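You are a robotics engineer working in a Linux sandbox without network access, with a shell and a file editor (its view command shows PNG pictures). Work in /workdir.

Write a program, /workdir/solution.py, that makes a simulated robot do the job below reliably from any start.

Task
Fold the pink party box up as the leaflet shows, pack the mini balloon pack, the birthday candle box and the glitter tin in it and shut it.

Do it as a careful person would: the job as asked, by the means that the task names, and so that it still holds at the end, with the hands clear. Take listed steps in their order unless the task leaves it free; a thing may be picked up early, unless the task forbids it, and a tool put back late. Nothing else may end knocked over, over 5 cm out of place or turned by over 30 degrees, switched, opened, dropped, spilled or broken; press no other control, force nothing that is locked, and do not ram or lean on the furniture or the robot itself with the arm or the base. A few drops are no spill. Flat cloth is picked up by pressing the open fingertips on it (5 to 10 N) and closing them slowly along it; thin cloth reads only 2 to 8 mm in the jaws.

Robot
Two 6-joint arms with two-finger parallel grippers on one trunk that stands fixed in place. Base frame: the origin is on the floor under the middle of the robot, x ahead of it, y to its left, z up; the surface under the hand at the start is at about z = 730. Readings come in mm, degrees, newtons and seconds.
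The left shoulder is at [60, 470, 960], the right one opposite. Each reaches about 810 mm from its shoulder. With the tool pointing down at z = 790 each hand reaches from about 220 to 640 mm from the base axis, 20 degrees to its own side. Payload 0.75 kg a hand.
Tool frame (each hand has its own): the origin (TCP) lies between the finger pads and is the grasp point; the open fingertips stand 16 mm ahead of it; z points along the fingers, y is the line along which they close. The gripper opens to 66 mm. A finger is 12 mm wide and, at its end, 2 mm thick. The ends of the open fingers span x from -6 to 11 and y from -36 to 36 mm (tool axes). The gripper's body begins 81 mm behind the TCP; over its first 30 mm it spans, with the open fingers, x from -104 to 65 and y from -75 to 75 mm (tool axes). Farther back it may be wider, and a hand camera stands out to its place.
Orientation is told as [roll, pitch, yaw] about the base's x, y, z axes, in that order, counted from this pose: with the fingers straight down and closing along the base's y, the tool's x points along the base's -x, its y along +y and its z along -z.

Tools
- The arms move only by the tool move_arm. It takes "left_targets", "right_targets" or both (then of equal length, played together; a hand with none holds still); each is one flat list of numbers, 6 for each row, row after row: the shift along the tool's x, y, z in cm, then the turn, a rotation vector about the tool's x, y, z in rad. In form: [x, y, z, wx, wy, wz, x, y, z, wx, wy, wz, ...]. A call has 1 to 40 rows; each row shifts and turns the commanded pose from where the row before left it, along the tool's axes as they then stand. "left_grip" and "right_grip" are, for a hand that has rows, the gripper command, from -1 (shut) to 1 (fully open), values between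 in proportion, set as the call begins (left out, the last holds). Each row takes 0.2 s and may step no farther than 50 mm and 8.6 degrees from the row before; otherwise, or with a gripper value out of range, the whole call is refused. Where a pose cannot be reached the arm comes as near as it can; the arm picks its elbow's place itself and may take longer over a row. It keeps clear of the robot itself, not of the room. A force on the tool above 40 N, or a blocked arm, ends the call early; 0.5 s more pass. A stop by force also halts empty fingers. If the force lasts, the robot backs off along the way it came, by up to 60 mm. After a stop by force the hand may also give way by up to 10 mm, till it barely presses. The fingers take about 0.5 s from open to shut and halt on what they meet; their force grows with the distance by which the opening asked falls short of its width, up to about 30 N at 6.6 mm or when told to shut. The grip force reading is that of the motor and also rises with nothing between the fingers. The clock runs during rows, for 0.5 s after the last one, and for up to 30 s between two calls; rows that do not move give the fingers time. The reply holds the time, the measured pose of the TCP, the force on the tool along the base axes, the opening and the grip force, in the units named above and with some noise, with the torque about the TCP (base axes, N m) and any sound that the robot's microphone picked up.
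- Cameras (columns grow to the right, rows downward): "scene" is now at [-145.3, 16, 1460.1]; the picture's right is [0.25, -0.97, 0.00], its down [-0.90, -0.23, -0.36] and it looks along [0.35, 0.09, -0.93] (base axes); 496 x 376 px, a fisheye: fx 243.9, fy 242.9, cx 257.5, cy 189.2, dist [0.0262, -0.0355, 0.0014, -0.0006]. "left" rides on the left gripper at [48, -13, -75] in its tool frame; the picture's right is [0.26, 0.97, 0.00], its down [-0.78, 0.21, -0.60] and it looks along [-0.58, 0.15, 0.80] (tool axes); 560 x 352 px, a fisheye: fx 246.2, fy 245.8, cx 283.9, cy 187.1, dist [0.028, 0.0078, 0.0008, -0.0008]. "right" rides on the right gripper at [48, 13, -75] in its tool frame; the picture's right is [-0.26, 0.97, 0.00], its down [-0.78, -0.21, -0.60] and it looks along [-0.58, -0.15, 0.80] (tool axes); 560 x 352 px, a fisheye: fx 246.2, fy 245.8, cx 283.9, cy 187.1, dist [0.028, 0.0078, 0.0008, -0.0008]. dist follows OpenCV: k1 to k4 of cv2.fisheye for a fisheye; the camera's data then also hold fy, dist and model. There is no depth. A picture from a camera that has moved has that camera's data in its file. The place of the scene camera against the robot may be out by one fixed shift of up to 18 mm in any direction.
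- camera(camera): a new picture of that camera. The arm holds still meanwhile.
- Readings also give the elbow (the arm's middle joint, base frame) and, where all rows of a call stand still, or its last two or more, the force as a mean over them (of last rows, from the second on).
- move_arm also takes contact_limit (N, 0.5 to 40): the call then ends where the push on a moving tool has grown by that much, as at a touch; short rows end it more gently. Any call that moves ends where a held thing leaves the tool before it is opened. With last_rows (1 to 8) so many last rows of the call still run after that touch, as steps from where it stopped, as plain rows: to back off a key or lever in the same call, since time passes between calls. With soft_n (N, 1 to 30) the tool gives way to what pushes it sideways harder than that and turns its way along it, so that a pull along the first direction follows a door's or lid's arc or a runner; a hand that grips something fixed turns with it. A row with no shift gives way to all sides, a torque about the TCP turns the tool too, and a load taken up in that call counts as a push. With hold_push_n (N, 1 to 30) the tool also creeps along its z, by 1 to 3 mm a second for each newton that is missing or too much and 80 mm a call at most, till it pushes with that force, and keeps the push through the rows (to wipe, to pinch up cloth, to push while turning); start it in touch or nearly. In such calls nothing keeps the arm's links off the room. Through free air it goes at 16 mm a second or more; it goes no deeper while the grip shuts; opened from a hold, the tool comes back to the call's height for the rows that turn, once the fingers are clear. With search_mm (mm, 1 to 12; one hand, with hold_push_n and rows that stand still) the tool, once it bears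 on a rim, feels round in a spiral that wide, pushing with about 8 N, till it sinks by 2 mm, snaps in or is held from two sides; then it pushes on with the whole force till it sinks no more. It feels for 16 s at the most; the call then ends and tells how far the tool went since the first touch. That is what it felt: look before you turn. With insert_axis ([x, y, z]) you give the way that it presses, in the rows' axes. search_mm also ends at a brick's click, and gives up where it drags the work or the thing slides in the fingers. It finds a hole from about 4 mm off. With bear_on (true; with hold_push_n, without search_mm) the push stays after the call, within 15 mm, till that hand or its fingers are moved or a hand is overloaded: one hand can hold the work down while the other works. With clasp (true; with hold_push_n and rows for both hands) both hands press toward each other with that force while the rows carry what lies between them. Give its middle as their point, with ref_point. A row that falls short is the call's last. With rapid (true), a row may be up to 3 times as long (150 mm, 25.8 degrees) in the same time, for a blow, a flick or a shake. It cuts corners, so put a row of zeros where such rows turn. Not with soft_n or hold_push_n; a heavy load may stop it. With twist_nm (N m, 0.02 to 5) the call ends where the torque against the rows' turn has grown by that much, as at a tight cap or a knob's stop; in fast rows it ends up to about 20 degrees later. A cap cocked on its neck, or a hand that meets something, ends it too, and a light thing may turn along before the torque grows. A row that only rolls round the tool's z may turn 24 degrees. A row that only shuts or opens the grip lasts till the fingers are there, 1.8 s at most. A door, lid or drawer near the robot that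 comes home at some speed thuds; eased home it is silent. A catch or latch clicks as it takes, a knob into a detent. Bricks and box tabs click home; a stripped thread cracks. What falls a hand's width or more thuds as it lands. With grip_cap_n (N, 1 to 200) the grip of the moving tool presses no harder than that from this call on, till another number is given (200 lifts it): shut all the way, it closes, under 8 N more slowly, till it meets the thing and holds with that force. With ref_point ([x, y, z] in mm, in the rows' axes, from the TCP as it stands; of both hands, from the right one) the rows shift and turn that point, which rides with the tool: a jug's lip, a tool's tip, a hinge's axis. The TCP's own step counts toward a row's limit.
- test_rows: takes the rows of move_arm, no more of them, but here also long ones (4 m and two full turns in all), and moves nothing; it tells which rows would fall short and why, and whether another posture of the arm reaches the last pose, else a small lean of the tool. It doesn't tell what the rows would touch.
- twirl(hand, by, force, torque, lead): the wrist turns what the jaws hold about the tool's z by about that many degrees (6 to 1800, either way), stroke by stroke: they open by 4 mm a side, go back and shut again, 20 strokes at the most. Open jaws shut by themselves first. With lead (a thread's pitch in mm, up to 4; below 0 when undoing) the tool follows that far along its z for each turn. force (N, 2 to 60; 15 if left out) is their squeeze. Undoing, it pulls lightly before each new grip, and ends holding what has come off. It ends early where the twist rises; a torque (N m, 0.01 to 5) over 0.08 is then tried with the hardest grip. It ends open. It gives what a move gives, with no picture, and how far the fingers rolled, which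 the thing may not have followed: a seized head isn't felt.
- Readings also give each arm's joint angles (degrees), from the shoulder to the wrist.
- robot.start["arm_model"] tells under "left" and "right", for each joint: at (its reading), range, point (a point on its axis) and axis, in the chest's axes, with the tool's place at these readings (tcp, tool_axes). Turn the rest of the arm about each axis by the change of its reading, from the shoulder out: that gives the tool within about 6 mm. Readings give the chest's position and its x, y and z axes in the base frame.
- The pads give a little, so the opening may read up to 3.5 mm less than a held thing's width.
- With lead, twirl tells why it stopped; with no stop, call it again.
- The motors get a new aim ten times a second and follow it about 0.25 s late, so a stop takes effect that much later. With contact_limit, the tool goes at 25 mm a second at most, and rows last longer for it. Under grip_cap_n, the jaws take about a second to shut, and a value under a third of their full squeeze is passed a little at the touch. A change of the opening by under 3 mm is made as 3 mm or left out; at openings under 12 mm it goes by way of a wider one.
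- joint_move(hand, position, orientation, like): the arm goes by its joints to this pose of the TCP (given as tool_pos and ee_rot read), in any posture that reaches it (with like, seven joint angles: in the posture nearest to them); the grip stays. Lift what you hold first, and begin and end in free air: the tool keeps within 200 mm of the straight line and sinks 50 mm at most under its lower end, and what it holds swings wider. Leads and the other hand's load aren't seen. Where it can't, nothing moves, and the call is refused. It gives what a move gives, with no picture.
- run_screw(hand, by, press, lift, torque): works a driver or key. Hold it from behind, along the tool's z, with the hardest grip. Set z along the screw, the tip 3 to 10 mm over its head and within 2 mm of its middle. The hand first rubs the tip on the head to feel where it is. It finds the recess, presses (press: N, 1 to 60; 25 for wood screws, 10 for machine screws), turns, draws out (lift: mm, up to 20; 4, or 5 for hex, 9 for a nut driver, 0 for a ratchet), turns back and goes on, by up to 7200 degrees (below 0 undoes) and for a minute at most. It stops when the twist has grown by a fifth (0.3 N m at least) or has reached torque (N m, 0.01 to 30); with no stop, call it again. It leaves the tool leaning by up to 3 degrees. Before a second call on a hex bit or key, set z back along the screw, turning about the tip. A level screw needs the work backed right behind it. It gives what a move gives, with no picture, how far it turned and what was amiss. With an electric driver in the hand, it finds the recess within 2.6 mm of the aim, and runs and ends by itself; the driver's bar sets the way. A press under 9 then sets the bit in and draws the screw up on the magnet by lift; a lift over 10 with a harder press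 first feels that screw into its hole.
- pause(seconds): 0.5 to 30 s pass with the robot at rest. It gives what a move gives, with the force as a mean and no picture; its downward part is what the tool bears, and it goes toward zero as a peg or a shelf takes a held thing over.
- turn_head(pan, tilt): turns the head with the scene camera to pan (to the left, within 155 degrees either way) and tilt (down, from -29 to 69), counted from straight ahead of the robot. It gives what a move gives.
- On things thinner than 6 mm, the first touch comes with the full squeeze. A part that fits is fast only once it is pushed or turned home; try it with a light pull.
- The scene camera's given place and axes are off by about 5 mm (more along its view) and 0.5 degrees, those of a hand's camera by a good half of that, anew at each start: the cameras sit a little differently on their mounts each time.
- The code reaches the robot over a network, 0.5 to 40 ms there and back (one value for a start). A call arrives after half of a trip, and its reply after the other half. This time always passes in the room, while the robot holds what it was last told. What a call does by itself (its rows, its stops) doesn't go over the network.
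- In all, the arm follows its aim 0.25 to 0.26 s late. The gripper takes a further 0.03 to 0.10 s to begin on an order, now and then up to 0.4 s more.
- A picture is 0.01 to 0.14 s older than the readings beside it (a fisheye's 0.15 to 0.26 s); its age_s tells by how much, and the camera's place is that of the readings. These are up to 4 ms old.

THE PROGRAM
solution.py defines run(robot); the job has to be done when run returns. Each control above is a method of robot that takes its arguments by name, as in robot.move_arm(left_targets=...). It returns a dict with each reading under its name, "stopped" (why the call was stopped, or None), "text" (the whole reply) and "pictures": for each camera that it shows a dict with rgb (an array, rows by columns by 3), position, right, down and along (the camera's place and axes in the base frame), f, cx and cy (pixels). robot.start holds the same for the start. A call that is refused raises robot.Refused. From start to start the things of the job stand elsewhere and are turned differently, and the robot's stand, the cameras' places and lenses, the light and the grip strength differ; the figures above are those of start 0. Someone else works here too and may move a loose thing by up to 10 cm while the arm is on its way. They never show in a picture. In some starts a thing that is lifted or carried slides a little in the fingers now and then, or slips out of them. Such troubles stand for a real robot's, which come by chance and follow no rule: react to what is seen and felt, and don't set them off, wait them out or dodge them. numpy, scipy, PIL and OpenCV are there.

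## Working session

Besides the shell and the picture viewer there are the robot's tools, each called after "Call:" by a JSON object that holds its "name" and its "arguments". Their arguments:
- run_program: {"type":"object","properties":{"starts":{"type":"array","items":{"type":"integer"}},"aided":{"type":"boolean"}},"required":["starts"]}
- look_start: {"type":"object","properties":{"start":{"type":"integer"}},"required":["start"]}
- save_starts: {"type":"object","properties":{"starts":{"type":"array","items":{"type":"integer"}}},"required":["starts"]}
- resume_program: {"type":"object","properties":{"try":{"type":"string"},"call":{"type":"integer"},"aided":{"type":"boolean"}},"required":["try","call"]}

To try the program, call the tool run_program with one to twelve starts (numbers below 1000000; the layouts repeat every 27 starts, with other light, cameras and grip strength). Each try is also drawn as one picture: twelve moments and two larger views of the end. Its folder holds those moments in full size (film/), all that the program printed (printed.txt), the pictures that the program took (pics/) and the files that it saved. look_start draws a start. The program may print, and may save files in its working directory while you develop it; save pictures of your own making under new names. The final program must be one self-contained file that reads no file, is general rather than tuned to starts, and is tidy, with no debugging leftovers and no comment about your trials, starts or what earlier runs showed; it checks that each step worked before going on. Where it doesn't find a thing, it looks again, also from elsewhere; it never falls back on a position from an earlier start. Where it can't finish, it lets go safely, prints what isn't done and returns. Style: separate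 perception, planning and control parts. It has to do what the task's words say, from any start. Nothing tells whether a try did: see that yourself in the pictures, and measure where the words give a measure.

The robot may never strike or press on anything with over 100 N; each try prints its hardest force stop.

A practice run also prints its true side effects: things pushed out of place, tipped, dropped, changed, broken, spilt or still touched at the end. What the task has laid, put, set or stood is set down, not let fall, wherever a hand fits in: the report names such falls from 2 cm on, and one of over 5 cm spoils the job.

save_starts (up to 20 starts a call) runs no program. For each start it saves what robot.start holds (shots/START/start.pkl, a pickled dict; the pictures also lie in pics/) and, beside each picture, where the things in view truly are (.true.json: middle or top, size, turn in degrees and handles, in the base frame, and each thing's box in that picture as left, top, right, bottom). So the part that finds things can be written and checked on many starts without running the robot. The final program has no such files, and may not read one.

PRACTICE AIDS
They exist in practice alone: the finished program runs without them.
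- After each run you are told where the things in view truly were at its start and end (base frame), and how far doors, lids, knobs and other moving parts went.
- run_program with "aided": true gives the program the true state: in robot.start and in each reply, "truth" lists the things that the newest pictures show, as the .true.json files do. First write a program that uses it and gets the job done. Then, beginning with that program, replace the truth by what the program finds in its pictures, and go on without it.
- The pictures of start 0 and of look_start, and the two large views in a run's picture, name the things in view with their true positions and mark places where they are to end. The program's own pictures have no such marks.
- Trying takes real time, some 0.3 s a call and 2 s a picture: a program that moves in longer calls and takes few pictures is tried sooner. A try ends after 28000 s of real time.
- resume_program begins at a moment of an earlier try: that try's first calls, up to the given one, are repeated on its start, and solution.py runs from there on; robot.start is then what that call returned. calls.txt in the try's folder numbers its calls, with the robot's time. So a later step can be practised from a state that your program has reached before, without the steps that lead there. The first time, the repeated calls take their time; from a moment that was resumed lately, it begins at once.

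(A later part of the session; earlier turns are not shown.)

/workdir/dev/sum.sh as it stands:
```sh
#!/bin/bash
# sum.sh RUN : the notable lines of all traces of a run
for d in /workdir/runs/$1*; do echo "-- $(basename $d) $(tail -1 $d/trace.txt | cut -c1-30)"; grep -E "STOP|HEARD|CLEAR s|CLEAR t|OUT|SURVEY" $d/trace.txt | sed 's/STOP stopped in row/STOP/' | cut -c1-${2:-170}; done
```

```bash
cd /workdir && cat src/sight.py src/geom.py; cat dev/full.py dev/traced.py
```

```text
from box import *

# ---------------------------------------------------------------------------
# Perception: pictures
# ---------------------------------------------------------------------------


class View:
    """A picture, sorted into pink card, plain background and what is too dark to tell."""

    def __init__(self, picture, carrier, state):
        self.carrier, self.state = carrier, state
        self.focal = np.array([picture["f"], picture["fy"]])
        self.centre = np.array([picture["cx"], picture["cy"]])
        self.bend = np.r_[picture["dist"][::-1], 1.0]
        self.rgb = cv2.GaussianBlur(picture["rgb"].astype(np.float32), (0, 0), 0.7)
        red, green, blue = self.rgb.transpose(2, 0, 1)
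        total = red + green + blue + 30
        self.magenta = (red + blue) / 2 - green
        self.card = (self.magenta > 0.036 * total) & (self.magenta > 9) & (np.abs(red - blue - 0.1 * total) < 0.14 * total)
        self.ground = (self.magenta < 0.018 * total) & ((total > 330) | (red - blue > 0.09 * total)) & (total > 150)

    def camera(self, errors=None):
        return self.carrier.camera_at(self.state, errors)

    def pixels(self, points):
        """Where points that are given in the camera's axes show."""
        radius = np.hypot(points[..., 0], points[..., 1]) + 1e-9
        angle = np.arctan2(radius, points[..., 2])
        bent = angle * np.polyval(self.bend, np.minimum(angle, 1.35) ** 2)
        return self.centre + self.focal * points[..., :2] * (bent / radius)[..., None]

    def project(self, points):
        return self.pixels(apply(inverse(self.camera()), points))

    def slopes(self, points, camera):
        """The pixels of points in the room, and how they move with each millimetre along x, y and z."""
        near = self.pixels(apply(inverse(camera), points + np.vstack([np.zeros(3), 0.1 * np.eye(3)])[:, None]))
        return near[0], 10 * (near[1:] - near[0]).transpose(1, 2, 0)

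    def from_above(self, centre, reach, step, height):
        """Pixel maps of a level square round a centre: rows run along x, columns along y."""
        ticks = np.arange(-reach, reach + step / 2, step)
        grid = np.stack(np.broadcast_arrays(centre[0] + ticks[:, None], centre[1] + ticks, height), -1)
        return self.project(grid).astype(np.float32)


def sample(image, pixels, smooth=False):
    return cv2.remap(image.astype(np.float32), pixels.astype(np.float32), None,
                     cv2.INTER_LINEAR if smooth else cv2.INTER_NEAREST)


def crossings(pixels, normals, reach, level, inside, outside):
    """How far along each normal the picture passes from inside to outside; NaN where it does not."""
    steps = np.arange(-reach - 4, reach + 4.1, 0.5)
    rays = pixels[:, None] + normals[:, None] * steps[:, None]
    level, inside, outside = sample(level, rays, True), sample(inside, rays), sample(outside, rays)
    fall = level[:, 6:-10] - level[:, 10:-6]
    valid = inside[:, :-16] * inside[:, 4:-12] * outside[:, 12:-4] * outside[:, 16:]
    rows, best = np.arange(len(pixels)), (fall * valid * np.exp(-(steps[8:-8] / reach) ** 2)).argmax(1)
    around = np.clip(best[:, None] + np.arange(-3, 4), 0, fall.shape[1] - 1)
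    weights = np.maximum(fall[rows[:, None], around] - 0.4 * fall[rows, best][:, None], 1e-6)
    found = (weights * steps[8:-8][around]).sum(1) / weights.sum(1)
    return np.where((valid[rows, best] > 0) & (fall[rows, best] > 0) & (np.abs(found) < reach - 0.5), found, np.nan)


# ---------------------------------------------------------------------------
# Perception: the box's model fitted to its outline in the pictures
# ---------------------------------------------------------------------------

NAMES = list(PANELS)
CREASES = NAMES[1:]


def rim(outline, spacing):
    """Points along a closed outline, and the outward normals there."""
    points, normals = [], []
    sense = np.sign(cv2.contourArea(outline.astype(np.float32), True))
    for a, b in zip(outline, np.roll(outline, -1, 0)):
        count = int(np.linalg.norm(b - a) / spacing + 1)
        points += [a + (b - a) * (i + 0.5) / count for i in range(count)]
        normals += [sense * unit([b[1] - a[1], a[0] - b[0]])] * count
    return np.pad(points, ((0, 0), (0, 1))), np.pad(normals, ((0, 0), (0, 1)))


def carried_by(name):
    return [name] + (carried_by(PANELS[name].parent) if PANELS[name].parent else [])


RIMS = [rim(PANELS[name].outline, 4.0) for name in NAMES]
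RIM_PANEL = np.concatenate([[i] * len(points) for i, (points, _) in enumerate(RIMS)])
RIM_POINTS, RIM_NORMALS = (np.vstack(part) for part in zip(*RIMS))
CARRIES = np.array([[crease in carried_by(name) for crease in CREASES] for name in NAMES])


def rim_in_room(box, eye):
    """Rim points on those faces of the panels that are turned to the eye, their normals, and the faces' slant."""
    frames = np.array(list(box.frames().values()))[RIM_PANEL]
    points = np.einsum("nij,nj->ni", frames[:, :3, :3], RIM_POINTS) + frames[:, :3, 3]
    facing = (unit(eye - points) * frames[:, :3, 2]).sum(1)
    points += frames[:, :3, 2] * CARD * (facing > 0)[:, None]
    return points, np.einsum("nij,nj->ni", frames[:, :3, :3], RIM_NORMALS), frames[:, :3, 2], np.abs(facing)


def silhouette(view, pixels):
    mask = np.zeros(view.card.shape, np.uint8)
    for outline in np.split(np.round(16 * pixels).astype(np.int32), np.flatnonzero(np.diff(RIM_PANEL)) + 1):
        cv2.fillPoly(mask, [outline], 1, shift=4)
    return mask


def shadow(view, box):
    """The pixels that the box would cover."""
    camera = view.camera()
    return silhouette(view, view.pixels(apply(inverse(camera), rim_in_room(box, camera[:3, 3])[0])))


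def outline_misfit(view, box, reach):
    """For points of the box's outline: their panel, their place, the slope of the misfit there and the misfit (px)."""
    camera = view.camera()
    points, outward, upward, facing = rim_in_room(box, camera[:3, 3])
    pixels, slopes = view.slopes(points, camera)
    along = unit(np.einsum("nij,nj->ni", slopes, np.cross(upward, outward)))
    normals = along[:, ::-1] * [1, -1]
    normals *= np.sign(np.einsum("ni,nij,nj->n", normals, slopes, outward))[:, None]
    covered = sample(silhouette(view, pixels), pixels[:, None] + normals[:, None] * np.array([-4, -2, 2, 3.5, 5])[:, None])
    keep = np.flatnonzero(covered[:, :2].all(1) & ~covered[:, 2:].any(1) & (facing > 0.08))
    found = crossings(pixels[keep], normals[keep], reach, view.magenta, view.card, view.ground) if len(keep) else keep
    keep, found = keep[np.isfinite(found)], found[np.isfinite(found)]
    return RIM_PANEL[keep], points[keep], np.einsum("ni,nij->nj", normals[keep], slopes[keep]), found


def box_slopes(box, panels, points, slopes):
    """How the misfit changes with x, y, yaw, height, roll, pitch and each crease."""
    frames = box.frames()
    floor = frames["floor"]
    axes = np.array([Z, floor[:3, 0], floor[:3, 1]] + [frames[name][:3, :3] @ PANELS[name].axis for name in CREASES])
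    pivots = np.array([[*box.place[:2], TABLE], floor[:3, 3], floor[:3, 3]]
                      + [apply(frames[name], PANELS[name].crease) for name in CREASES])
    turns = np.radians(np.cross(points, slopes) @ axes.T - slopes @ np.cross(axes, pivots).T)
    return np.column_stack([slopes[:, :2], turns[:, 0], slopes @ floor[:3, 2], turns[:, 1:3], turns[:, 3:] * CARRIES[panels]])


def camera_slopes(view, points, slopes):
    """How the misfit changes with the errors of what carries the camera."""
    errors, back = view.carrier.errors, inverse(view.camera())
    moves = np.array([view.camera(errors + 0.01 * step) @ back for step in np.eye(len(errors))])
    spins = moves[:, [2, 0, 1], [1, 2, 0]]
    return -100 * (np.cross(points, slopes) @ spins.T + slopes @ moves[:, :3, 3].T)


def changed(box, step):
    angles = {name: box.angles[name] + change for name, change in zip(CREASES, step[6:])}
    return Box(*(box.place + step[:3]), angles, box.tilt @ pose(step[3] * Z, from_rotvec([*step[4:6], 0])))


def fit_outline(views, box, doubt, reaches, carriers=()):
    """Fits the box, and the errors of the carriers, to the pictures. Returns the box and how doubtful each value stays."""
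    first = np.cumsum([len(doubt)] + [len(carrier.errors) for carrier in carriers])
    prior = np.concatenate([doubt] + [carrier.doubt for carrier in carriers]) ** -2.0
    offset = np.concatenate([np.zeros(len(doubt))] + [carrier.errors for carrier in carriers])
    for reach in reaches:
        rows, misfits, noises = [], [], []
        for view in views:
            near = max(3.0, reach * view.carrier.closeness)
            panels, points, slopes, misfit = outline_misfit(view, box, near)
            block = np.zeros((len(misfit), len(prior)))
            block[:, :len(doubt)] = box_slopes(box, panels, points, slopes)
            if view.carrier in carriers:
                i = carriers.index(view.carrier)
                block[:, first[i]:first[i + 1]] = camera_slopes(view, points, slopes)
            rows.append(block)
            misfits.append(misfit)
            noises.append(np.hypot(0.1 * near, 0.5 * np.linalg.norm(slopes, axis=1)))
        noise = np.concatenate(noises)
        rows, misfit, step = np.vstack(rows) / noise[:, None], np.concatenate(misfits) / noise, np.zeros(len(prior))
        for bound in (6, 4, 3, 2, 2, 2):
            weighted = rows.T * (0.15 / (1 + ((misfit - rows @ step) / bound) ** 2) ** 2)
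            information = weighted @ rows + np.diag(prior)
            step = np.linalg.solve(information, weighted @ misfit - prior * offset)
        offset += step
        box = changed(box, step[:len(doubt)])
        for carrier, a, b in zip(carriers, first, first[1:]):
            carrier.errors = offset[a:b].copy()
    return box, np.sqrt(np.diag(np.linalg.inv(information)))


def doubt_of(box, place, lift=0.0, loose=()):
    """How far the box may be from where it is thought to be, in the order of `changed`."""
    def give(name):
        lying = not lift and all(abs(box.angles[crease]) < 4 for crease in carried_by(name)[:-1])
        return 12 if name in loose else 0.05 if lying else 1.5
    return np.array([place, place, place / 2, lift, lift / 2, lift / 2] + [give(name) for name in CREASES]) + 0.01


def search_table(view, box, reach, yaws):
    """Where within reach the box matches the pink in a picture best."""
    step, size = 4.0, 320
    evidence = view.card.astype(np.float32) - view.ground
    around = sample(evidence, view.from_above(box.place, size + reach, step, TABLE), True)
    inner, best = view.from_above(box.place, size, step, TABLE), (-np.inf, None)
    for yaw in yaws:
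        shape = sample(shadow(view, Box(*(box.place + yaw * Z), box.angles, box.tilt)), inner, True)
        _, score, _, (column, row) = cv2.minMaxLoc(cv2.matchTemplate(around, shape, cv2.TM_CCORR))
        if score > best[0]:
            best = score, box.place + [row * step - reach, column * step - reach, yaw]
    return Box(*best[1], box.angles, box.tilt)


def match(views, box):
    """How much pink, less how much background, the box would cover in the pictures."""
    masks = [shadow(view, box) > 0 for view in views]
    return sum((int(view.card[mask].sum()) - int(view.ground[mask].sum())) / view.carrier.closeness ** 2
               for view, mask in zip(views, masks))


def bare_share(view, box):
    """The share of the box's place in a picture at which the background shows."""
    mask = shadow(view, box) > 0
    return (view.ground[mask].sum() + 1) / (view.ground[mask].sum() + view.card[mask].sum() + 1)


def shows(views, box):
    """Whether the box is to be seen at that place in one of the pictures."""
    return any(view.card[shadow(view, box) > 0].sum() > 400 and bare_share(view, box) < 0.3 for view in views)


def blur(view, box):
    """How far the outline in a picture lies from the box's, as a rule (px)."""
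    misfit = outline_misfit(view, box, 4)[3]
    return np.median(np.abs(misfit)) if len(misfit) > 20 else np.inf


def scan_crease(views, box, name):
    """The fold of one crease that matches best; where the pictures do not tell, the expected one stays."""
    expected = box.angles[name]
    angles = [expected + change for change in range(-120, 121, 8) if -4 < expected + change < 130]
    return box.folded({name: max(angles, key=lambda a: match(views, box.folded({name: a})) - 6 * abs(a - expected))})


def track(views, box, loose=(), lifted=False):
    """The box as the pictures show it; the first is the scene's. `loose` names the creases that were worked on."""
    def refined(box):
        for name in loose:
            box = scan_crease(views, box, name)
        box = fit_outline(views, box, doubt_of(box, 8, 8 * lifted), (30, 20, 12))[0]
        return fit_outline(views, box, doubt_of(box, 4, 4 * lifted, loose), (12, 8, 5, 3))[0]
    found = [refined(box)]
    if not lifted and bare_share(views[0], found[0]) > 0.06:
        moved = box
        for reach, yaws in ((160, range(-48, 49, 6)), (32, range(-6, 7, 3))):
            moved = search_table(views[0], moved, reach, yaws)
        found.append(refined(moved))
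    return max(found, key=lambda box: match(views, box))


# ---------------------------------------------------------------------------
# Perception: the goods
# ---------------------------------------------------------------------------

SHELF_SIDE = -330.0


def goods_mask(view, name):
    red, green, blue = view.rgb.transpose(2, 0, 1)
    total = red + green + blue + 40
    if name == "balloon pack":
        return (blue - red > 0.1 * total) & (blue - green > 0.04 * total)
    if name == "candle box":
        return (green - blue - 0.8 * np.abs(red - green) > 0.095 * total) & (red > green - 0.02 * total)
    return (green - red > 0.06 * total) & (green - blue > 0.07 * total)


def goods_rim(name):
    length, width, height = GOODS[name]
    if name == "glitter tin":
        outline = np.array([turn(Z, a) @ X * length / 2 for a in range(0, 360, 10)])
    else:
        corners = np.array([(1, 1, 0), (-1, 1, 0), (-1, -1, 0), (1, -1, 0)]) * [length / 2, width / 2, 0]
        outline = np.linspace(corners, np.roll(corners, 1, 0), 6)[1:].reshape(-1, 3)
    return np.vstack([outline, outline + height * Z])


def spot_goods(views, name, near, reach):
    """The place within reach where the thing's colour shows best, or None. `near` also tells its top's height."""
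    step, radius = 3.0, GOODS[name][0] / 2
    seen = np.max([sample(goods_mask(view, name), view.from_above(near, reach + 60, step, near[2])) for view in views], 0)
    ticks = np.arange(-60, 61, step)
    distance = np.hypot(ticks[:, None], ticks)
    disc = ((distance < radius) - 1.0 * (np.abs(distance - radius - 16) < 8)) / (distance < radius).sum()
    score = np.minimum(cv2.matchTemplate(seen, disc.astype(np.float32), cv2.TM_CCORR), 0.7)
    offsets = np.moveaxis(np.indices(score.shape), 0, -1) * step - reach
    score[near[1] + offsets[..., 1] < SHELF_SIDE] = 0
    best = np.unravel_index((score - np.linalg.norm(offsets, axis=-1) / 1500).argmax(), score.shape)
    return np.array([*(near[:2] + offsets[best]), near[2]]) if score[best] > 0.2 else None


def fit_goods(views, name, top, levels):
    """The frame under a thing that was spotted at `top` and lies on one of the levels, or None."""
    body, ways = goods_rim(name), np.array([(turn(Z, a) @ X)[:2] for a in range(0, 360, 10)]).T
    ring = top + np.array([turn(Z, a) @ X * (GOODS[name][0] / 2 + 26) for a in range(0, 360, 15)])
    extents = []
    for view in views:
        region = cv2.fillPoly(np.zeros(view.card.shape, np.uint8), [np.int32(view.project(ring))], 1)
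        _, labels, stats, _ = cv2.connectedComponentsWithStats(region * goods_mask(view, name))
        areas = stats[1:, cv2.CC_STAT_AREA]
        if areas.sum() > 0.06 * region.sum() > 0:
            pixels = np.argwhere(np.isin(labels, 1 + np.flatnonzero(areas > 0.02 * areas.max() + 2)))[:, ::-1]
            extents.append((view, (pixels @ ways).max(0)))
    if not extents:
        return None

    def misfit(x, level):
        points = apply(pose([*x[:2], level], turn(Z, x[2])), body)
        return np.concatenate([(view.project(points) @ ways).max(0) - extent - x[3] for view, extent in extents] + [4 * x[3:]])

    def fit_on(level):
        yaws = (0,) if name == "glitter tin" else (0, 45, 90, 135)
        fits = [least_squares(misfit, [*top[:2], yaw, 0], loss="cauchy", args=(level,), max_nfev=25) for yaw in yaws]
        x, y, yaw, rim_width = min(fits, key=lambda fit: fit.cost).x
        return abs(rim_width - 0.3) + 0.8 * levels.index(level), pose([x, y, level], turn(Z, yaw))
    return min(map(fit_on, levels), key=lambda fit: fit[0])[1]
import numpy as np
import cv2
from scipy.ndimage import map_coordinates
from scipy.optimize import least_squares
from scipy.spatial import cKDTree
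from scipy.spatial.transform import Rotation

# ---------------------------------------------------------------------------
# Geometry. Lengths are in mm, angles in degrees, poses are 4 x 4 matrices.
# ---------------------------------------------------------------------------

X, Y, Z = np.eye(3)
FINGERS_DOWN = np.diag([-1.0, 1.0, -1.0])


class Trouble(Exception):
    """A step did not work out."""


def unit(v):
    v = np.asarray(v, float)
    return v / (np.linalg.norm(v, axis=-1, keepdims=True) + 1e-12)


def turn(axis, angle):
    x, y, z = unit(axis)
    k = np.array([[0, -z, y], [z, 0, -x], [-y, x, 0]])
    a = np.radians(angle)
    return np.eye(3) + np.sin(a) * k + (1 - np.cos(a)) * k @ k


def from_rotvec(v):
    return turn(v, np.linalg.norm(v))


def to_rotvec(r):
    return np.degrees(cv2.Rodrigues(np.ascontiguousarray(r))[0].ravel())


def pose(position=(0, 0, 0), rotation=None):
    t = np.eye(4)
    t[:3, 3] = position
    if rotation is not None:
        t[:3, :3] = rotation
    return t


def inverse(t):
    return pose(-t[:3, :3].T @ t[:3, 3], t[:3, :3].T)


def apply(t, points):
    return np.asarray(points, float) @ t[:3, :3].T + t[:3, 3]


def hinge(point, axis, angle):
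    r = turn(axis, angle)
    return pose(np.asarray(point, float) - r @ point, r)


def raised(hand, height):
    return pose(height * Z) @ hand


def backed(hand, distance):
    return hand @ pose(-distance * Z)


def blend(a, b, f):
    r = a[:3, :3] @ from_rotvec(f * to_rotvec(a[:3, :3].T @ b[:3, :3]))
    return pose(a[:3, 3] + f * (b[:3, 3] - a[:3, 3]), r)


def gap_between(a, b):
    """Distance and angle between two poses."""
    return (np.linalg.norm(a[:3, 3] - b[:3, 3]),
            np.linalg.norm(to_rotvec(a[:3, :3].T @ b[:3, :3])))


def from_rpy(rpy):
    return Rotation.from_euler("xyz", rpy, degrees=True).as_matrix() @ FINGERS_DOWN


def to_rpy(r):
    return Rotation.from_matrix(r @ FINGERS_DOWN).as_euler("xyz", degrees=True)


def heading(t):
    return np.degrees(np.arctan2(t[1, 0], t[0, 0]))


def wrap(angle, period=360.0):
    return (angle + period / 2) % period - period / 2
import sys; sys.path.insert(0,'/workdir/dev')
from traced import *
def run(robot):
    Traced(robot).run()
"""Job with a trace of every call (uses the truth only for printing)"""
import sys; sys.path[:0]=['/workdir/dev','/workdir/src']
from base import Logged, readlog
from steps import *
import pickle,copy,inspect,time
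np.set_printoptions(suppress=True,linewidth=200,precision=1)
def sh(n): return ''.join(w[0] for w in n.split())+('g' if 'wing' in n else '') if ' ' in n else n
def f(v,p=0): return '['+' '.join('%.*f'%(p,x) for x in v)+']'
SKIP={'take','play','move','grip','wait','view','let_up','where','say','look','views','attempt','run','<lambda>','<listcomp>'}
class Traced(Job):
    ARM=('errors','command','command_known','aim','lead','trim','push','push_point')
    def __init__(s,robot,resume=None):
        s.tf=open('trace.txt','w'); s.T={}; s.G={}; s.ang={n:0. for n in CREASES}; s.shown=dict(s.ang); s.now=robot.start.get('t',0); s.true=None; s.states={}; s.mover=None; s.base=0
        super().__init__(Logged(robot)); s.truth(robot.start)
        if resume:
            S=pickle.load(open('/workdir/runs/%s/states.pkl'%resume[0],'rb')); k=resume[1]; d=S[k]; s.base=k
            for a,x in zip((s.left,s.right),d['arms']): a.__dict__.update(x)
            s.head.errors=d['head']; s.box=Box(*d['box'][0],*d['box'][1:]); s.__dict__.update({k:v for k,v in d['job'].items()}); s.ang={**d['ang'],**{n:x['now'] for n,x in s.T.items() if n in PANELS}}
    @property
    def call(s): return s.base+s.robot.n-1
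    def keep(s,label):
        s.states[s.call]=copy.deepcopy(dict(arms=[{k:getattr(a,k) for k in s.ARM} for a in(s.left,s.right)],head=s.head.errors,box=(s.box.place,s.box.angles,s.box.tilt),ang=s.ang,job={k:getattr(s,k) for k in('first_place','packed')}))
        pickle.dump(s.states,open('states.pkl','wb')); s.say('== %s'%label)
    def say(s,t): s.tf.write('%d %.0fs %s\n'%(s.call,s.now,t)); s.tf.flush()
    def where(s):
        out=[]; fr=inspect.currentframe()
        while fr:
            n=fr.f_code.co_name
            if n not in SKIP and '/src/' in fr.f_code.co_filename: out.append(n+(':%d'%fr.f_lineno if fr.f_code.co_filename.endswith('steps.py') and not any(':' in x for x in out) else ''))
            fr=fr.f_back
        k=[i for i,x in enumerate(out) if ':' in x]
        return '<'.join(out[max(0,k[0]-1):k[0]+2] if k else out[:1])
    def truth(s,o):
        if 'truth' not in o: return
        t=o['truth']; t=t['things'] if isinstance(t,dict) else t
        s.G.update({x['name']:x for x in t}); s.T={x['name'].replace('pink party ','').replace('box ',''):x for x in t}
        s.ang.update({n:x['now'] for n,x in s.T.items() if n in PANELS})
        if 'box' not in s.T: return
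        b=s.T['box']; p=np.array(b['centre'][:2]+[b['yaw']+90],float); N=[n for n in s.T if n in PANELS]
        def mk(x): return Box(*x[:3],s.ang,pose(x[3]*Z,from_rotvec([*x[4:],0])))
        def res(x):
            F=mk(x).frames(); r=[apply(F['floor'],CARD/2*Z)-b['centre']]
            for n in N:
                d=apply(F[n],PANELS[n].crease)-s.T[n]['pivot']; ax=F[n][:3,:3]@PANELS[n].axis; r+=[d-ax*(d@ax),30*np.cross(ax,s.T[n]['axis'])]
            return np.concatenate(r+[.01*x[3:]])
        s.true=mk(least_squares(res,np.r_[p,b['centre'][2]-731,0,0],max_nfev=8).x)
    def take(s,o):
        super().take(o); s.truth(o); s.now=o.get('t',s.now); a=s.mover; t=s.where()
        if a:
            B=(s.true or s.box).frame; t+=' %s %s e%s g%.1f F%s'%(a.side[0],f((inverse(B)@a.hand)[:3,3]),f(B[:3,:3].T@(a.hand-a.goal)[:3,3]),a.gap,f(B[:3,:3].T@a.force))
        ch=[n for n in CREASES if abs(s.ang[n]-s.shown[n])>2.5]; t+=' '+' '.join('%s=%.0f'%(sh(n),s.ang[n]) for n in ch); s.shown.update({n:s.ang[n] for n in ch})
        if s.true:
            p=np.r_[s.true.frame[:2,3],heading(s.true.frame),s.true.frame[2,3]-TABLE]
            if np.abs(p-getattr(s,'shownp',0)).max()>2.5: t+=' box'+f(p); s.shownp=p
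        if o.get('stopped'): t+=' STOP '+o['stopped'][:80]
        if o.get('heard'): t+=' HEARD '+str(o['heard'])
        if 'out of reach' in o.get('text',''): t+=' OUT '+[v for k,v in o.items() if 'out of reach' in k][0][:110]
        if a or ch or not t.startswith(('calib','approach')): s.say(t)
        return o
    def play(s,a,*x,**k):
        s.mover=a
        try: return super().play(a,*x,**k)
        finally: s.mover=None
    def view(s,arm=None):
        v=super().view(arm); s.truth(s.robot.last); s.robot.note('view',cam=arm.side if arm else 'scene',state=v.state,errors=v.carrier.errors.copy()); return v
    def look(s,*arms,expected=(),lifted=False):
        s.robot.note('look',box=(s.box.place,s.box.angles,s.box.tilt),expected=dict(expected),lifted=lifted); pre=s.box
        try: super().look(*arms,expected=expected,lifted=lifted)
        finally:
            s.robot.note('seen',box=(s.box.place,s.box.angles,s.box.tilt),true=s.true and (s.true.place,s.true.angles,s.true.tilt))
            def d(a,b): e=inverse(b.frame)@a.frame; return f(e[:3,3],1)+f(to_rotvec(e[:3,:3]),1)
            s.say('LOOK '+s.where()+' moved'+d(s.box,pre)+(' err'+d(s.box,s.true) if s.true else '')+' '+' '.join('%s=%.0f'%(sh(n),s.box.angles[n])+('(%.0f)'%s.ang[n] if n in s.T else '') for n in CREASES if n in expected or (n in s.T and abs(s.box.angles[n]-s.ang[n])>4)))
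    def locate(s,name,*a,**k):
        F=super().locate(name,*a,**k); t=[x for n,x in s.G.items() if n.endswith(name)]
        s.say('LOCATE %s %s'%(name,None if F is None else f([*F[:3,3],heading(F)],1)+(' true%s'%f(t[0]['centre'][:2]+[t[0]['foot_top_z'][0],t[0]['yaw']+90]) if t else ''))); return F
    def calibrate(s):
        super().calibrate(); s.say('CAL %s %s %s box%s true%s'%(f(s.left.errors,1),f(s.right.errors,1),f(s.head.errors,1),f(s.box.place,1),s.true and f(s.true.place,1)))
    def survey(s,creases):
        super().survey(creases); s.say('SURVEY %s true%s '%(f(s.box.place),s.true and f(s.true.place))+' '.join('%s=%.0f(%.0f)'%(sh(n),s.box.angles[n],s.ang[n]) for n in creases))
    def clear_hands(s):
        e=sys.exc_info()[1]; s.say('CLEAR %s'%e); super().clear_hands()
for name in 'get_ready raise_long_walls drag_blank lever_front_wall raise_front_wall hand_over crease_left_flap take_back_wall crease_right_flap raise_back_wall fold_ears hold fold_ear close_left_side close_right_side raise_side draw_ears roll_side pack_goods pack fold_lid_flaps fold_wing shut_lid'.split():
    def wrapit(name):
        def g(s,*a,**k): s.keep(name+str(list(a) or '')); return getattr(Job,name)(s,*a,**k)
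        return g
    setattr(Traced,name,wrapit(name))
SKIP.add('g')
```

```bash
cd /workdir && dev/sum.sh 087 | grep -v "HEARD a click\|HEARD click" | cut -c1-220; echo; sed -n '/== pack_goods/,$p' runs/087_start54/trace.txt | cut -c1-200 | head -120
```

```text
-- 087_start54 423 685s park<clear_hands:530 
370 600s CLEAR the glitter tin is not in the hand
378 613s SURVEY [339 122 43] true[338 125 43] 
395 637s CLEAR the right arm does not reach [342. 125. 768.]
403 652s SURVEY [340 122 43] true[338 125 43] 
417 672s CLEAR the glitter tin is not in the hand
-- 087_start57 497 787s park<clear_hands:530 
307 479s roll_side:322<close_right_side r [-15 -67 24] e[4 -1 4] g31.8 F[4 8 -1] liw=96 riw=49 STOP 1 (right hand): the held thing left the tool; the commanded pose 
-- 087_start60 487 799s park<clear_hands:530 
-- 087_start61 530 879s park<clear_hands:530 
331 550s CLEAR the right arm does not reach [342. 127. 739.]
339 564s SURVEY [339 124 43] true[340 123 43] 
390 637s pick_up:402<pack r [-173 -227 92] e[1 -4 -3] g0.0 F[-1 -1 -0]  STOP 4 (right hand): the held thing left the tool; the commanded pose 
391 638s CLEAR the glitter tin is not in the hand
401 652s SURVEY [340 126 42] true[341 124 43] 
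-- 087_start62 487 806s park<clear_hands:530 
-- 087_start64 516 849s park<clear_hands:530 
331 546s CLEAR the right arm does not reach [342. 124. 739.]
339 560s SURVEY [339 121 43] true[337 122 43] 
-- 087_start69 501 798s park<clear_hands:530 
-- 087_start72 503 822s park<clear_hands:530 
432 688s CLEAR the right lid wing stands at only 80 degrees
448 719s SURVEY [316 106 -0] true[311 106 -0] tf=46(42) llwg=-5(-0) rlwg=98(97)

311 504s == pack_goods
312 508s swing<approach:34<shift_box l [-25 76 92] e[-2 -1 1] g36.4 F[-5 7 1] 
315 510s LOOK approach:35<shift_box moved[-0.4 0.6 -0.0][-0.0 0.0 -0.2] err[0.8 -2.2 0.4][0.0 -0.1 -0.1] tf=4(0)
316 511s shift_box:262<move_box l [-25 77 33] e[-2 -1 2] g36.4 F[1 -3 3] 
317 512s pinch:41<shift_box l [-25 77 31] e[-2 -1 1] g8.4 F[1 -3 5] 
318 515s tow:255<shift_box l [-28 77 31] e[0 0 1] g8.4 F[3 8 2]  box[338 125 43 0]
319 517s let_go<move_box:431<pack_goods l [-29 79 90] e[-1 2 -0] g30.4 F[1 1 -6] 
320 523s park<pack_goods:435 l [182 206 281] e[1 -0 0] g30.4 F[4 -8 3] 
320 523s == pack['balloon pack']
321 523s LOCATE balloon pack [395.7 -74.8 739.0 72.6] true[395 -74 739 74]
322 527s swing<pick_up:391<pack r [-96 -187 84] e[-0 -1 -0] g66.0 F[1 -0 3] 
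323 528s pick_up:392<pack 
324 528s LOCATE balloon pack [396.6 -77.1 739.0 73.9] true[395 -74 739 74]
325 530s glide<pick_up:399<pack r [-95 -186 46] e[-0 -1 0] g66.0 F[2 2 4] 
326 530s glide<pick_up:399<pack r [-97 -187 35] e[-0 1 1] g66.0 F[1 -0 4] 
327 532s lower<pick_up:400<pack r [-99 -188 14] e[-3 1 -0] g66.0 F[-6 1 5] 
328 534s pick_up:401<pack r [-99 -188 14] e[-2 0 -0] g54.8 F[-7 0 4] 
329 535s pick_up:402<pack r [-98 -188 94] e[-1 1 -1] g54.8 F[-1 0 -7] 
330 544s swing<approach:34<pack r [-28 -44 138] e[-28 -40 42] g53.9 F[-16 -6 -1] 
331 547s swing<approach:34<pack r [1 -7 97] e[1 -3 2] g53.9 F[-19 -7 0] 
334 548s LOOK approach:35<pack moved[2.2 1.3 -0.0][-0.0 0.0 0.1] err[-1.4 -2.3 0.3][0.1 -0.0 0.1] tf=4(0)
335 549s glide<pack:419<pack_goods r [5 -7 74] e[1 -1 -1] g53.9 F[3 -0 4] 
336 550s glide<pack:419<pack_goods r [2 -3 64] e[-1 -0 -2] g53.9 F[3 0 2] 
337 552s lower<pack:420<pack_goods r [3 -2 10] e[0 1 0] g53.9 F[-17 -9 4] 
338 554s pack:421<pack_goods r [6 -0 10] e[3 2 1] g64.8 F[2 0 2] 
339 555s pack:423<pack_goods r [2 -2 127] e[-1 1 1] g64.8 F[2 0 -5] 
340 556s pack:424<pack_goods 
341 556s == pack['candle box']
342 556s LOCATE candle box [335.8 -234.1 739.0 58.8] true[337 -234 739 67]
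343 562s swing<pick_up:391<pack r [-247 -262 85] e[-1 -1 1] g64.8 F[11 1 -4] 
344 563s pick_up:392<pack 
345 563s LOCATE candle box [338.1 -236.3 739.0 66.9] true[337 -234 739 67]
346 565s glide<pick_up:399<pack r [-243 -261 46] e[1 -1 2] g61.8 F[0 1 3] 
347 566s glide<pick_up:399<pack r [-247 -263 34] e[-1 1 0] g61.8 F[2 0 3] 
348 567s lower<pick_up:400<pack r [-249 -262 14] e[-3 1 -0] g61.8 F[-5 -0 4] 
349 570s pick_up:401<pack r [-249 -263 13] e[-3 0 -1] g38.9 F[-4 0 2] 
350 571s pick_up:402<pack r [-246 -263 94] e[0 0 -0] g38.9 F[-1 1 -5] 
351 577s swing<approach:34<pack r [3 -5 95] e[1 -2 -0] g38.1 F[-19 -9 0] 
354 578s LOOK approach:35<pack moved[0.1 -0.3 -0.0][0.0 0.0 0.1] err[-1.1 -2.6 0.3][0.1 -0.0 -0.1] tf=4(0)
355 580s glide<pack:419<pack_goods r [4 -7 74] e[0 -1 -0] g38.1 F[3 1 4] 
356 580s glide<pack:419<pack_goods r [3 -3 66] e[-0 -0 0] g38.1 F[1 1 3] 
357 582s lower<pack:420<pack_goods r [1 -3 24] e[-2 -0 -2] g38.1 F[-13 -7 5] 
358 583s pack:421<pack_goods r [2 -4 23] e[-1 -1 -2] g49.0 F[-6 -3 4] 
359 585s pack:423<pack_goods r [2 -0 127] e[-1 3 1] g49.0 F[2 -0 -5] 
360 586s pack:424<pack_goods 
361 586s == pack['glitter tin']
362 586s LOCATE glitter tin [368.6 -157.3 739.0 14.2] true[366 -154 739 70]
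363 589s swing<pick_up:391<pack r [-171 -227 83] e[1 0 -2] g66.0 F[9 1 -4] 
364 590s pick_up:392<pack 
365 590s LOCATE glitter tin [367.5 -156.9 739.0 -3.0] true[366 -154 739 70]
366 591s glide<pick_up:399<pack r [-168 -229 45] e[2 1 0] g66.0 F[1 -1 4] 
367 592s glide<pick_up:399<pack r [-173 -227 35] e[-1 -1 1] g66.0 F[1 -1 4] 
368 593s lower<pick_up:400<pack r [-174 -226 16] e[-2 0 1] g66.0 F[-1 -1 3] 
369 598s pick_up:401<pack r [-175 -226 14] e[-3 -0 -0] g0.0 F[-1 -0 3] 
370 600s pick_up:402<pack r [-173 -226 94] e[-1 0 -1] g0.0 F[1 0 -7] 
370 600s CLEAR the glitter tin is not in the hand
371 600s back_out:537<clear_hands l [182 210 281] e[-0 0 0] g30.4 F[4 -7 3] 
372 602s back_out:538<clear_hands l [183 211 280] e[0 1 -0] g46.4 F[4 -6 3] 
373 602s back_out:537<clear_hands r [-172 -226 96] e[0 -0 1] g0.0 F[-1 0 -6] 
374 604s back_out:538<clear_hands r [-172 -226 96] e[1 0 1] g16.1 F[1 0 -4] 
375 604s park<clear_hands:530 l [181 206 282] e[-1 -0 1] g46.4 F[-3 6 -4] 
376 612s park<clear_hands:530 r [-194 -196 270] e[1 -0 1] g16.1 F[0 0 -5] 
377 613s find_box 
378 613s SURVEY [339 122 43] true[338 125 43] 
378 613s == pack_goods
379 614s park<pack_goods:435 l [181 204 283] e[-1 -2 2] g46.4 F[-3 4 -2] 
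379 614s == pack['glitter tin']
380 614s LOCATE glitter tin [406.0 -117.3 739.0 -4.0] true[404 -114 739 84]
381 616s swing<pick_up:391<pack r [-115 -226 85] e[0 -1 1] g65.5 F[-15 2 1] 
382 617s pick_up:392<pack 
383 617s LOCATE glitter tin [405.3 -117.1 739.0 -2.2] true[404 -114 739 84]
384 618s glide<pick_up:399<pack r [-115 -229 46] e[-1 -0 2] g65.5 F[2 0 4] 
385 619s glide<pick_up:399<pack r [-117 -224 31] e[-2 -1 -3] g65.5 F[-7 1 3] 
386 620s lower<pick_up:400<pack r [-117 -224 12] e[-2 -0 -3] g65.5 F[-14 1 3] 
387 623s pick_up:401<pack r [-115 -224 11] e[0 0 -3] g42.1 F[-2 -0 3] 
388 625s pick_up:402<pack r [-112 -223 95] e[4 0 0] g42.1 F[1 -1 -6] 
389 633s swing<approach:34<pack r [7 -4 96] e[4 -1 0] g41.7 F[-14 -6 0] 
392 634s LOOK approach:35<pack moved[0.2 0.1 -0.0][0.0 -0.0 0.0] err[-1.0 -2.7 0.3][0.1 -0.0 0.1] tf=4(0)
393 635s glide<pack:419<pack_goods r [3 -10 61] e[-1 -4 -14] g41.7 F[15 6 -1] 
394 636s glide<pack:419<pack_goods r [1 -2 54] e[-2 1 -12] g41.7 F[7 2 -3] 
395 637s lower<pack:420<pack_goods r [5 1 46] e[2 3 4] g41.7 F[1 0 2] 
395 637s CLEAR the right arm does not reach [342. 125. 768.]
396 638s back_out:537<clear_hands l [181 202 285] e[-1 -1 1] g46.4 F[-3 7 -4] 
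397 640s back_out:538<clear_hands l [181 201 284] e[-1 -1 1] g62.4 F[0 -2 1] 
398 641s back_out:537<clear_hands r [2 -1 42] e[-2 -1 -4] g41.7 F[17 6 -6] 
399 642s back_out:538<clear_hands r [-1 -2 63] e[1 -3 -1] g57.8 F[22 10 -3] 
400 643s park<clear_hands:530 l [182 206 280] e[-1 0 -0] g62.4 F[3 -8 4] 
401 650s park<clear_hands:530 r [-193 -195 269] e[1 1 -1] g57.8 F[12 0 2] 
402 652s find_box 
403 652s SURVEY [340 122 43] true[338 125 43] 
403 652s == pack_goods
404 653s park<pack_goods:435 l [181 208 279] e[-1 2 -2] g62.4 F[2 -5 1] 
404 653s == pack['glitter tin']
405 653s LOCATE glitter tin [358.3 133.5 739.0 -11.7] true[340 131 765 -51]
406 660s swing<pick_up:391<pack r [19 -7 86] e[0 1 1] g65.7 F[-19 -8 1] 
407 661s pick_up:392<pack 
408 661s LOCATE glitter tin [336.6 128.7 739.0 0.6] true[340 131 765 -51]
409 663s swing<pick_up:391<pack r [-0 2 84] e[-1 -1 -0] g65.7 F[20 9 -5] 
410 664s pick_up:392<pack 
411 664s LOCATE glitter tin [340.2 128.4 739.0 -6.2] true[340 131 765 -51]
412 666s glide<pick_up:399<pack r [6 -3 43] e[0 -1 -3] g65.7 F[-12 -5 3] 
413 666s glide<pick_up:399<pack r [3 1 37] e[1 -0 2] g65.7 F[-0 -0 3] 
414 668s lower<pick_up:400<pack r [2 0 18] e[-0 -1 3] g65.7 F[-14 -6 3] 
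415 668s lower<pick_up:400<pack r [4 1 18] e[1 0 5] g65.7 F[-10 -4 4] 
416 671s pick_up:401<pack r [-4 1 18] e[2 1 5] g54.6 F[-9 -1 3]  box[344 133 60 -0]
417 672s pick_up:402<pack r [-5 2 96] e[0 0 1] g54.6 F[2 0 -6] 
417 672s CLEAR the glitter tin is not in the hand
418 673s back_out:537<clear_hands l [228 146 278] e[0 0 -1] g62.4 F[1 -8 3] 
419 674s back_out:538<clear_hands l [228 146 278] e[0 0 -1] g66.0 F[0 -1 0] 
420 675s back_out:537<clear_hands r [-4 2 98] e[0 -0 0] g54.6 F[8 1 -4] 
421 676s back_out:538<clear_hands r [-7 2 105] e[1 -0 -1] g65.5 F[23 1 -3] 
422 677s park<clear_hands:530 l [227 145 280] e[-0 2 -1] g66.0 F[-1 6 -4] 
423 685s park<clear_hands:530 r [-253 -129 272] e[-1 -2 2] g65.5 F[11 -2 2] 
```

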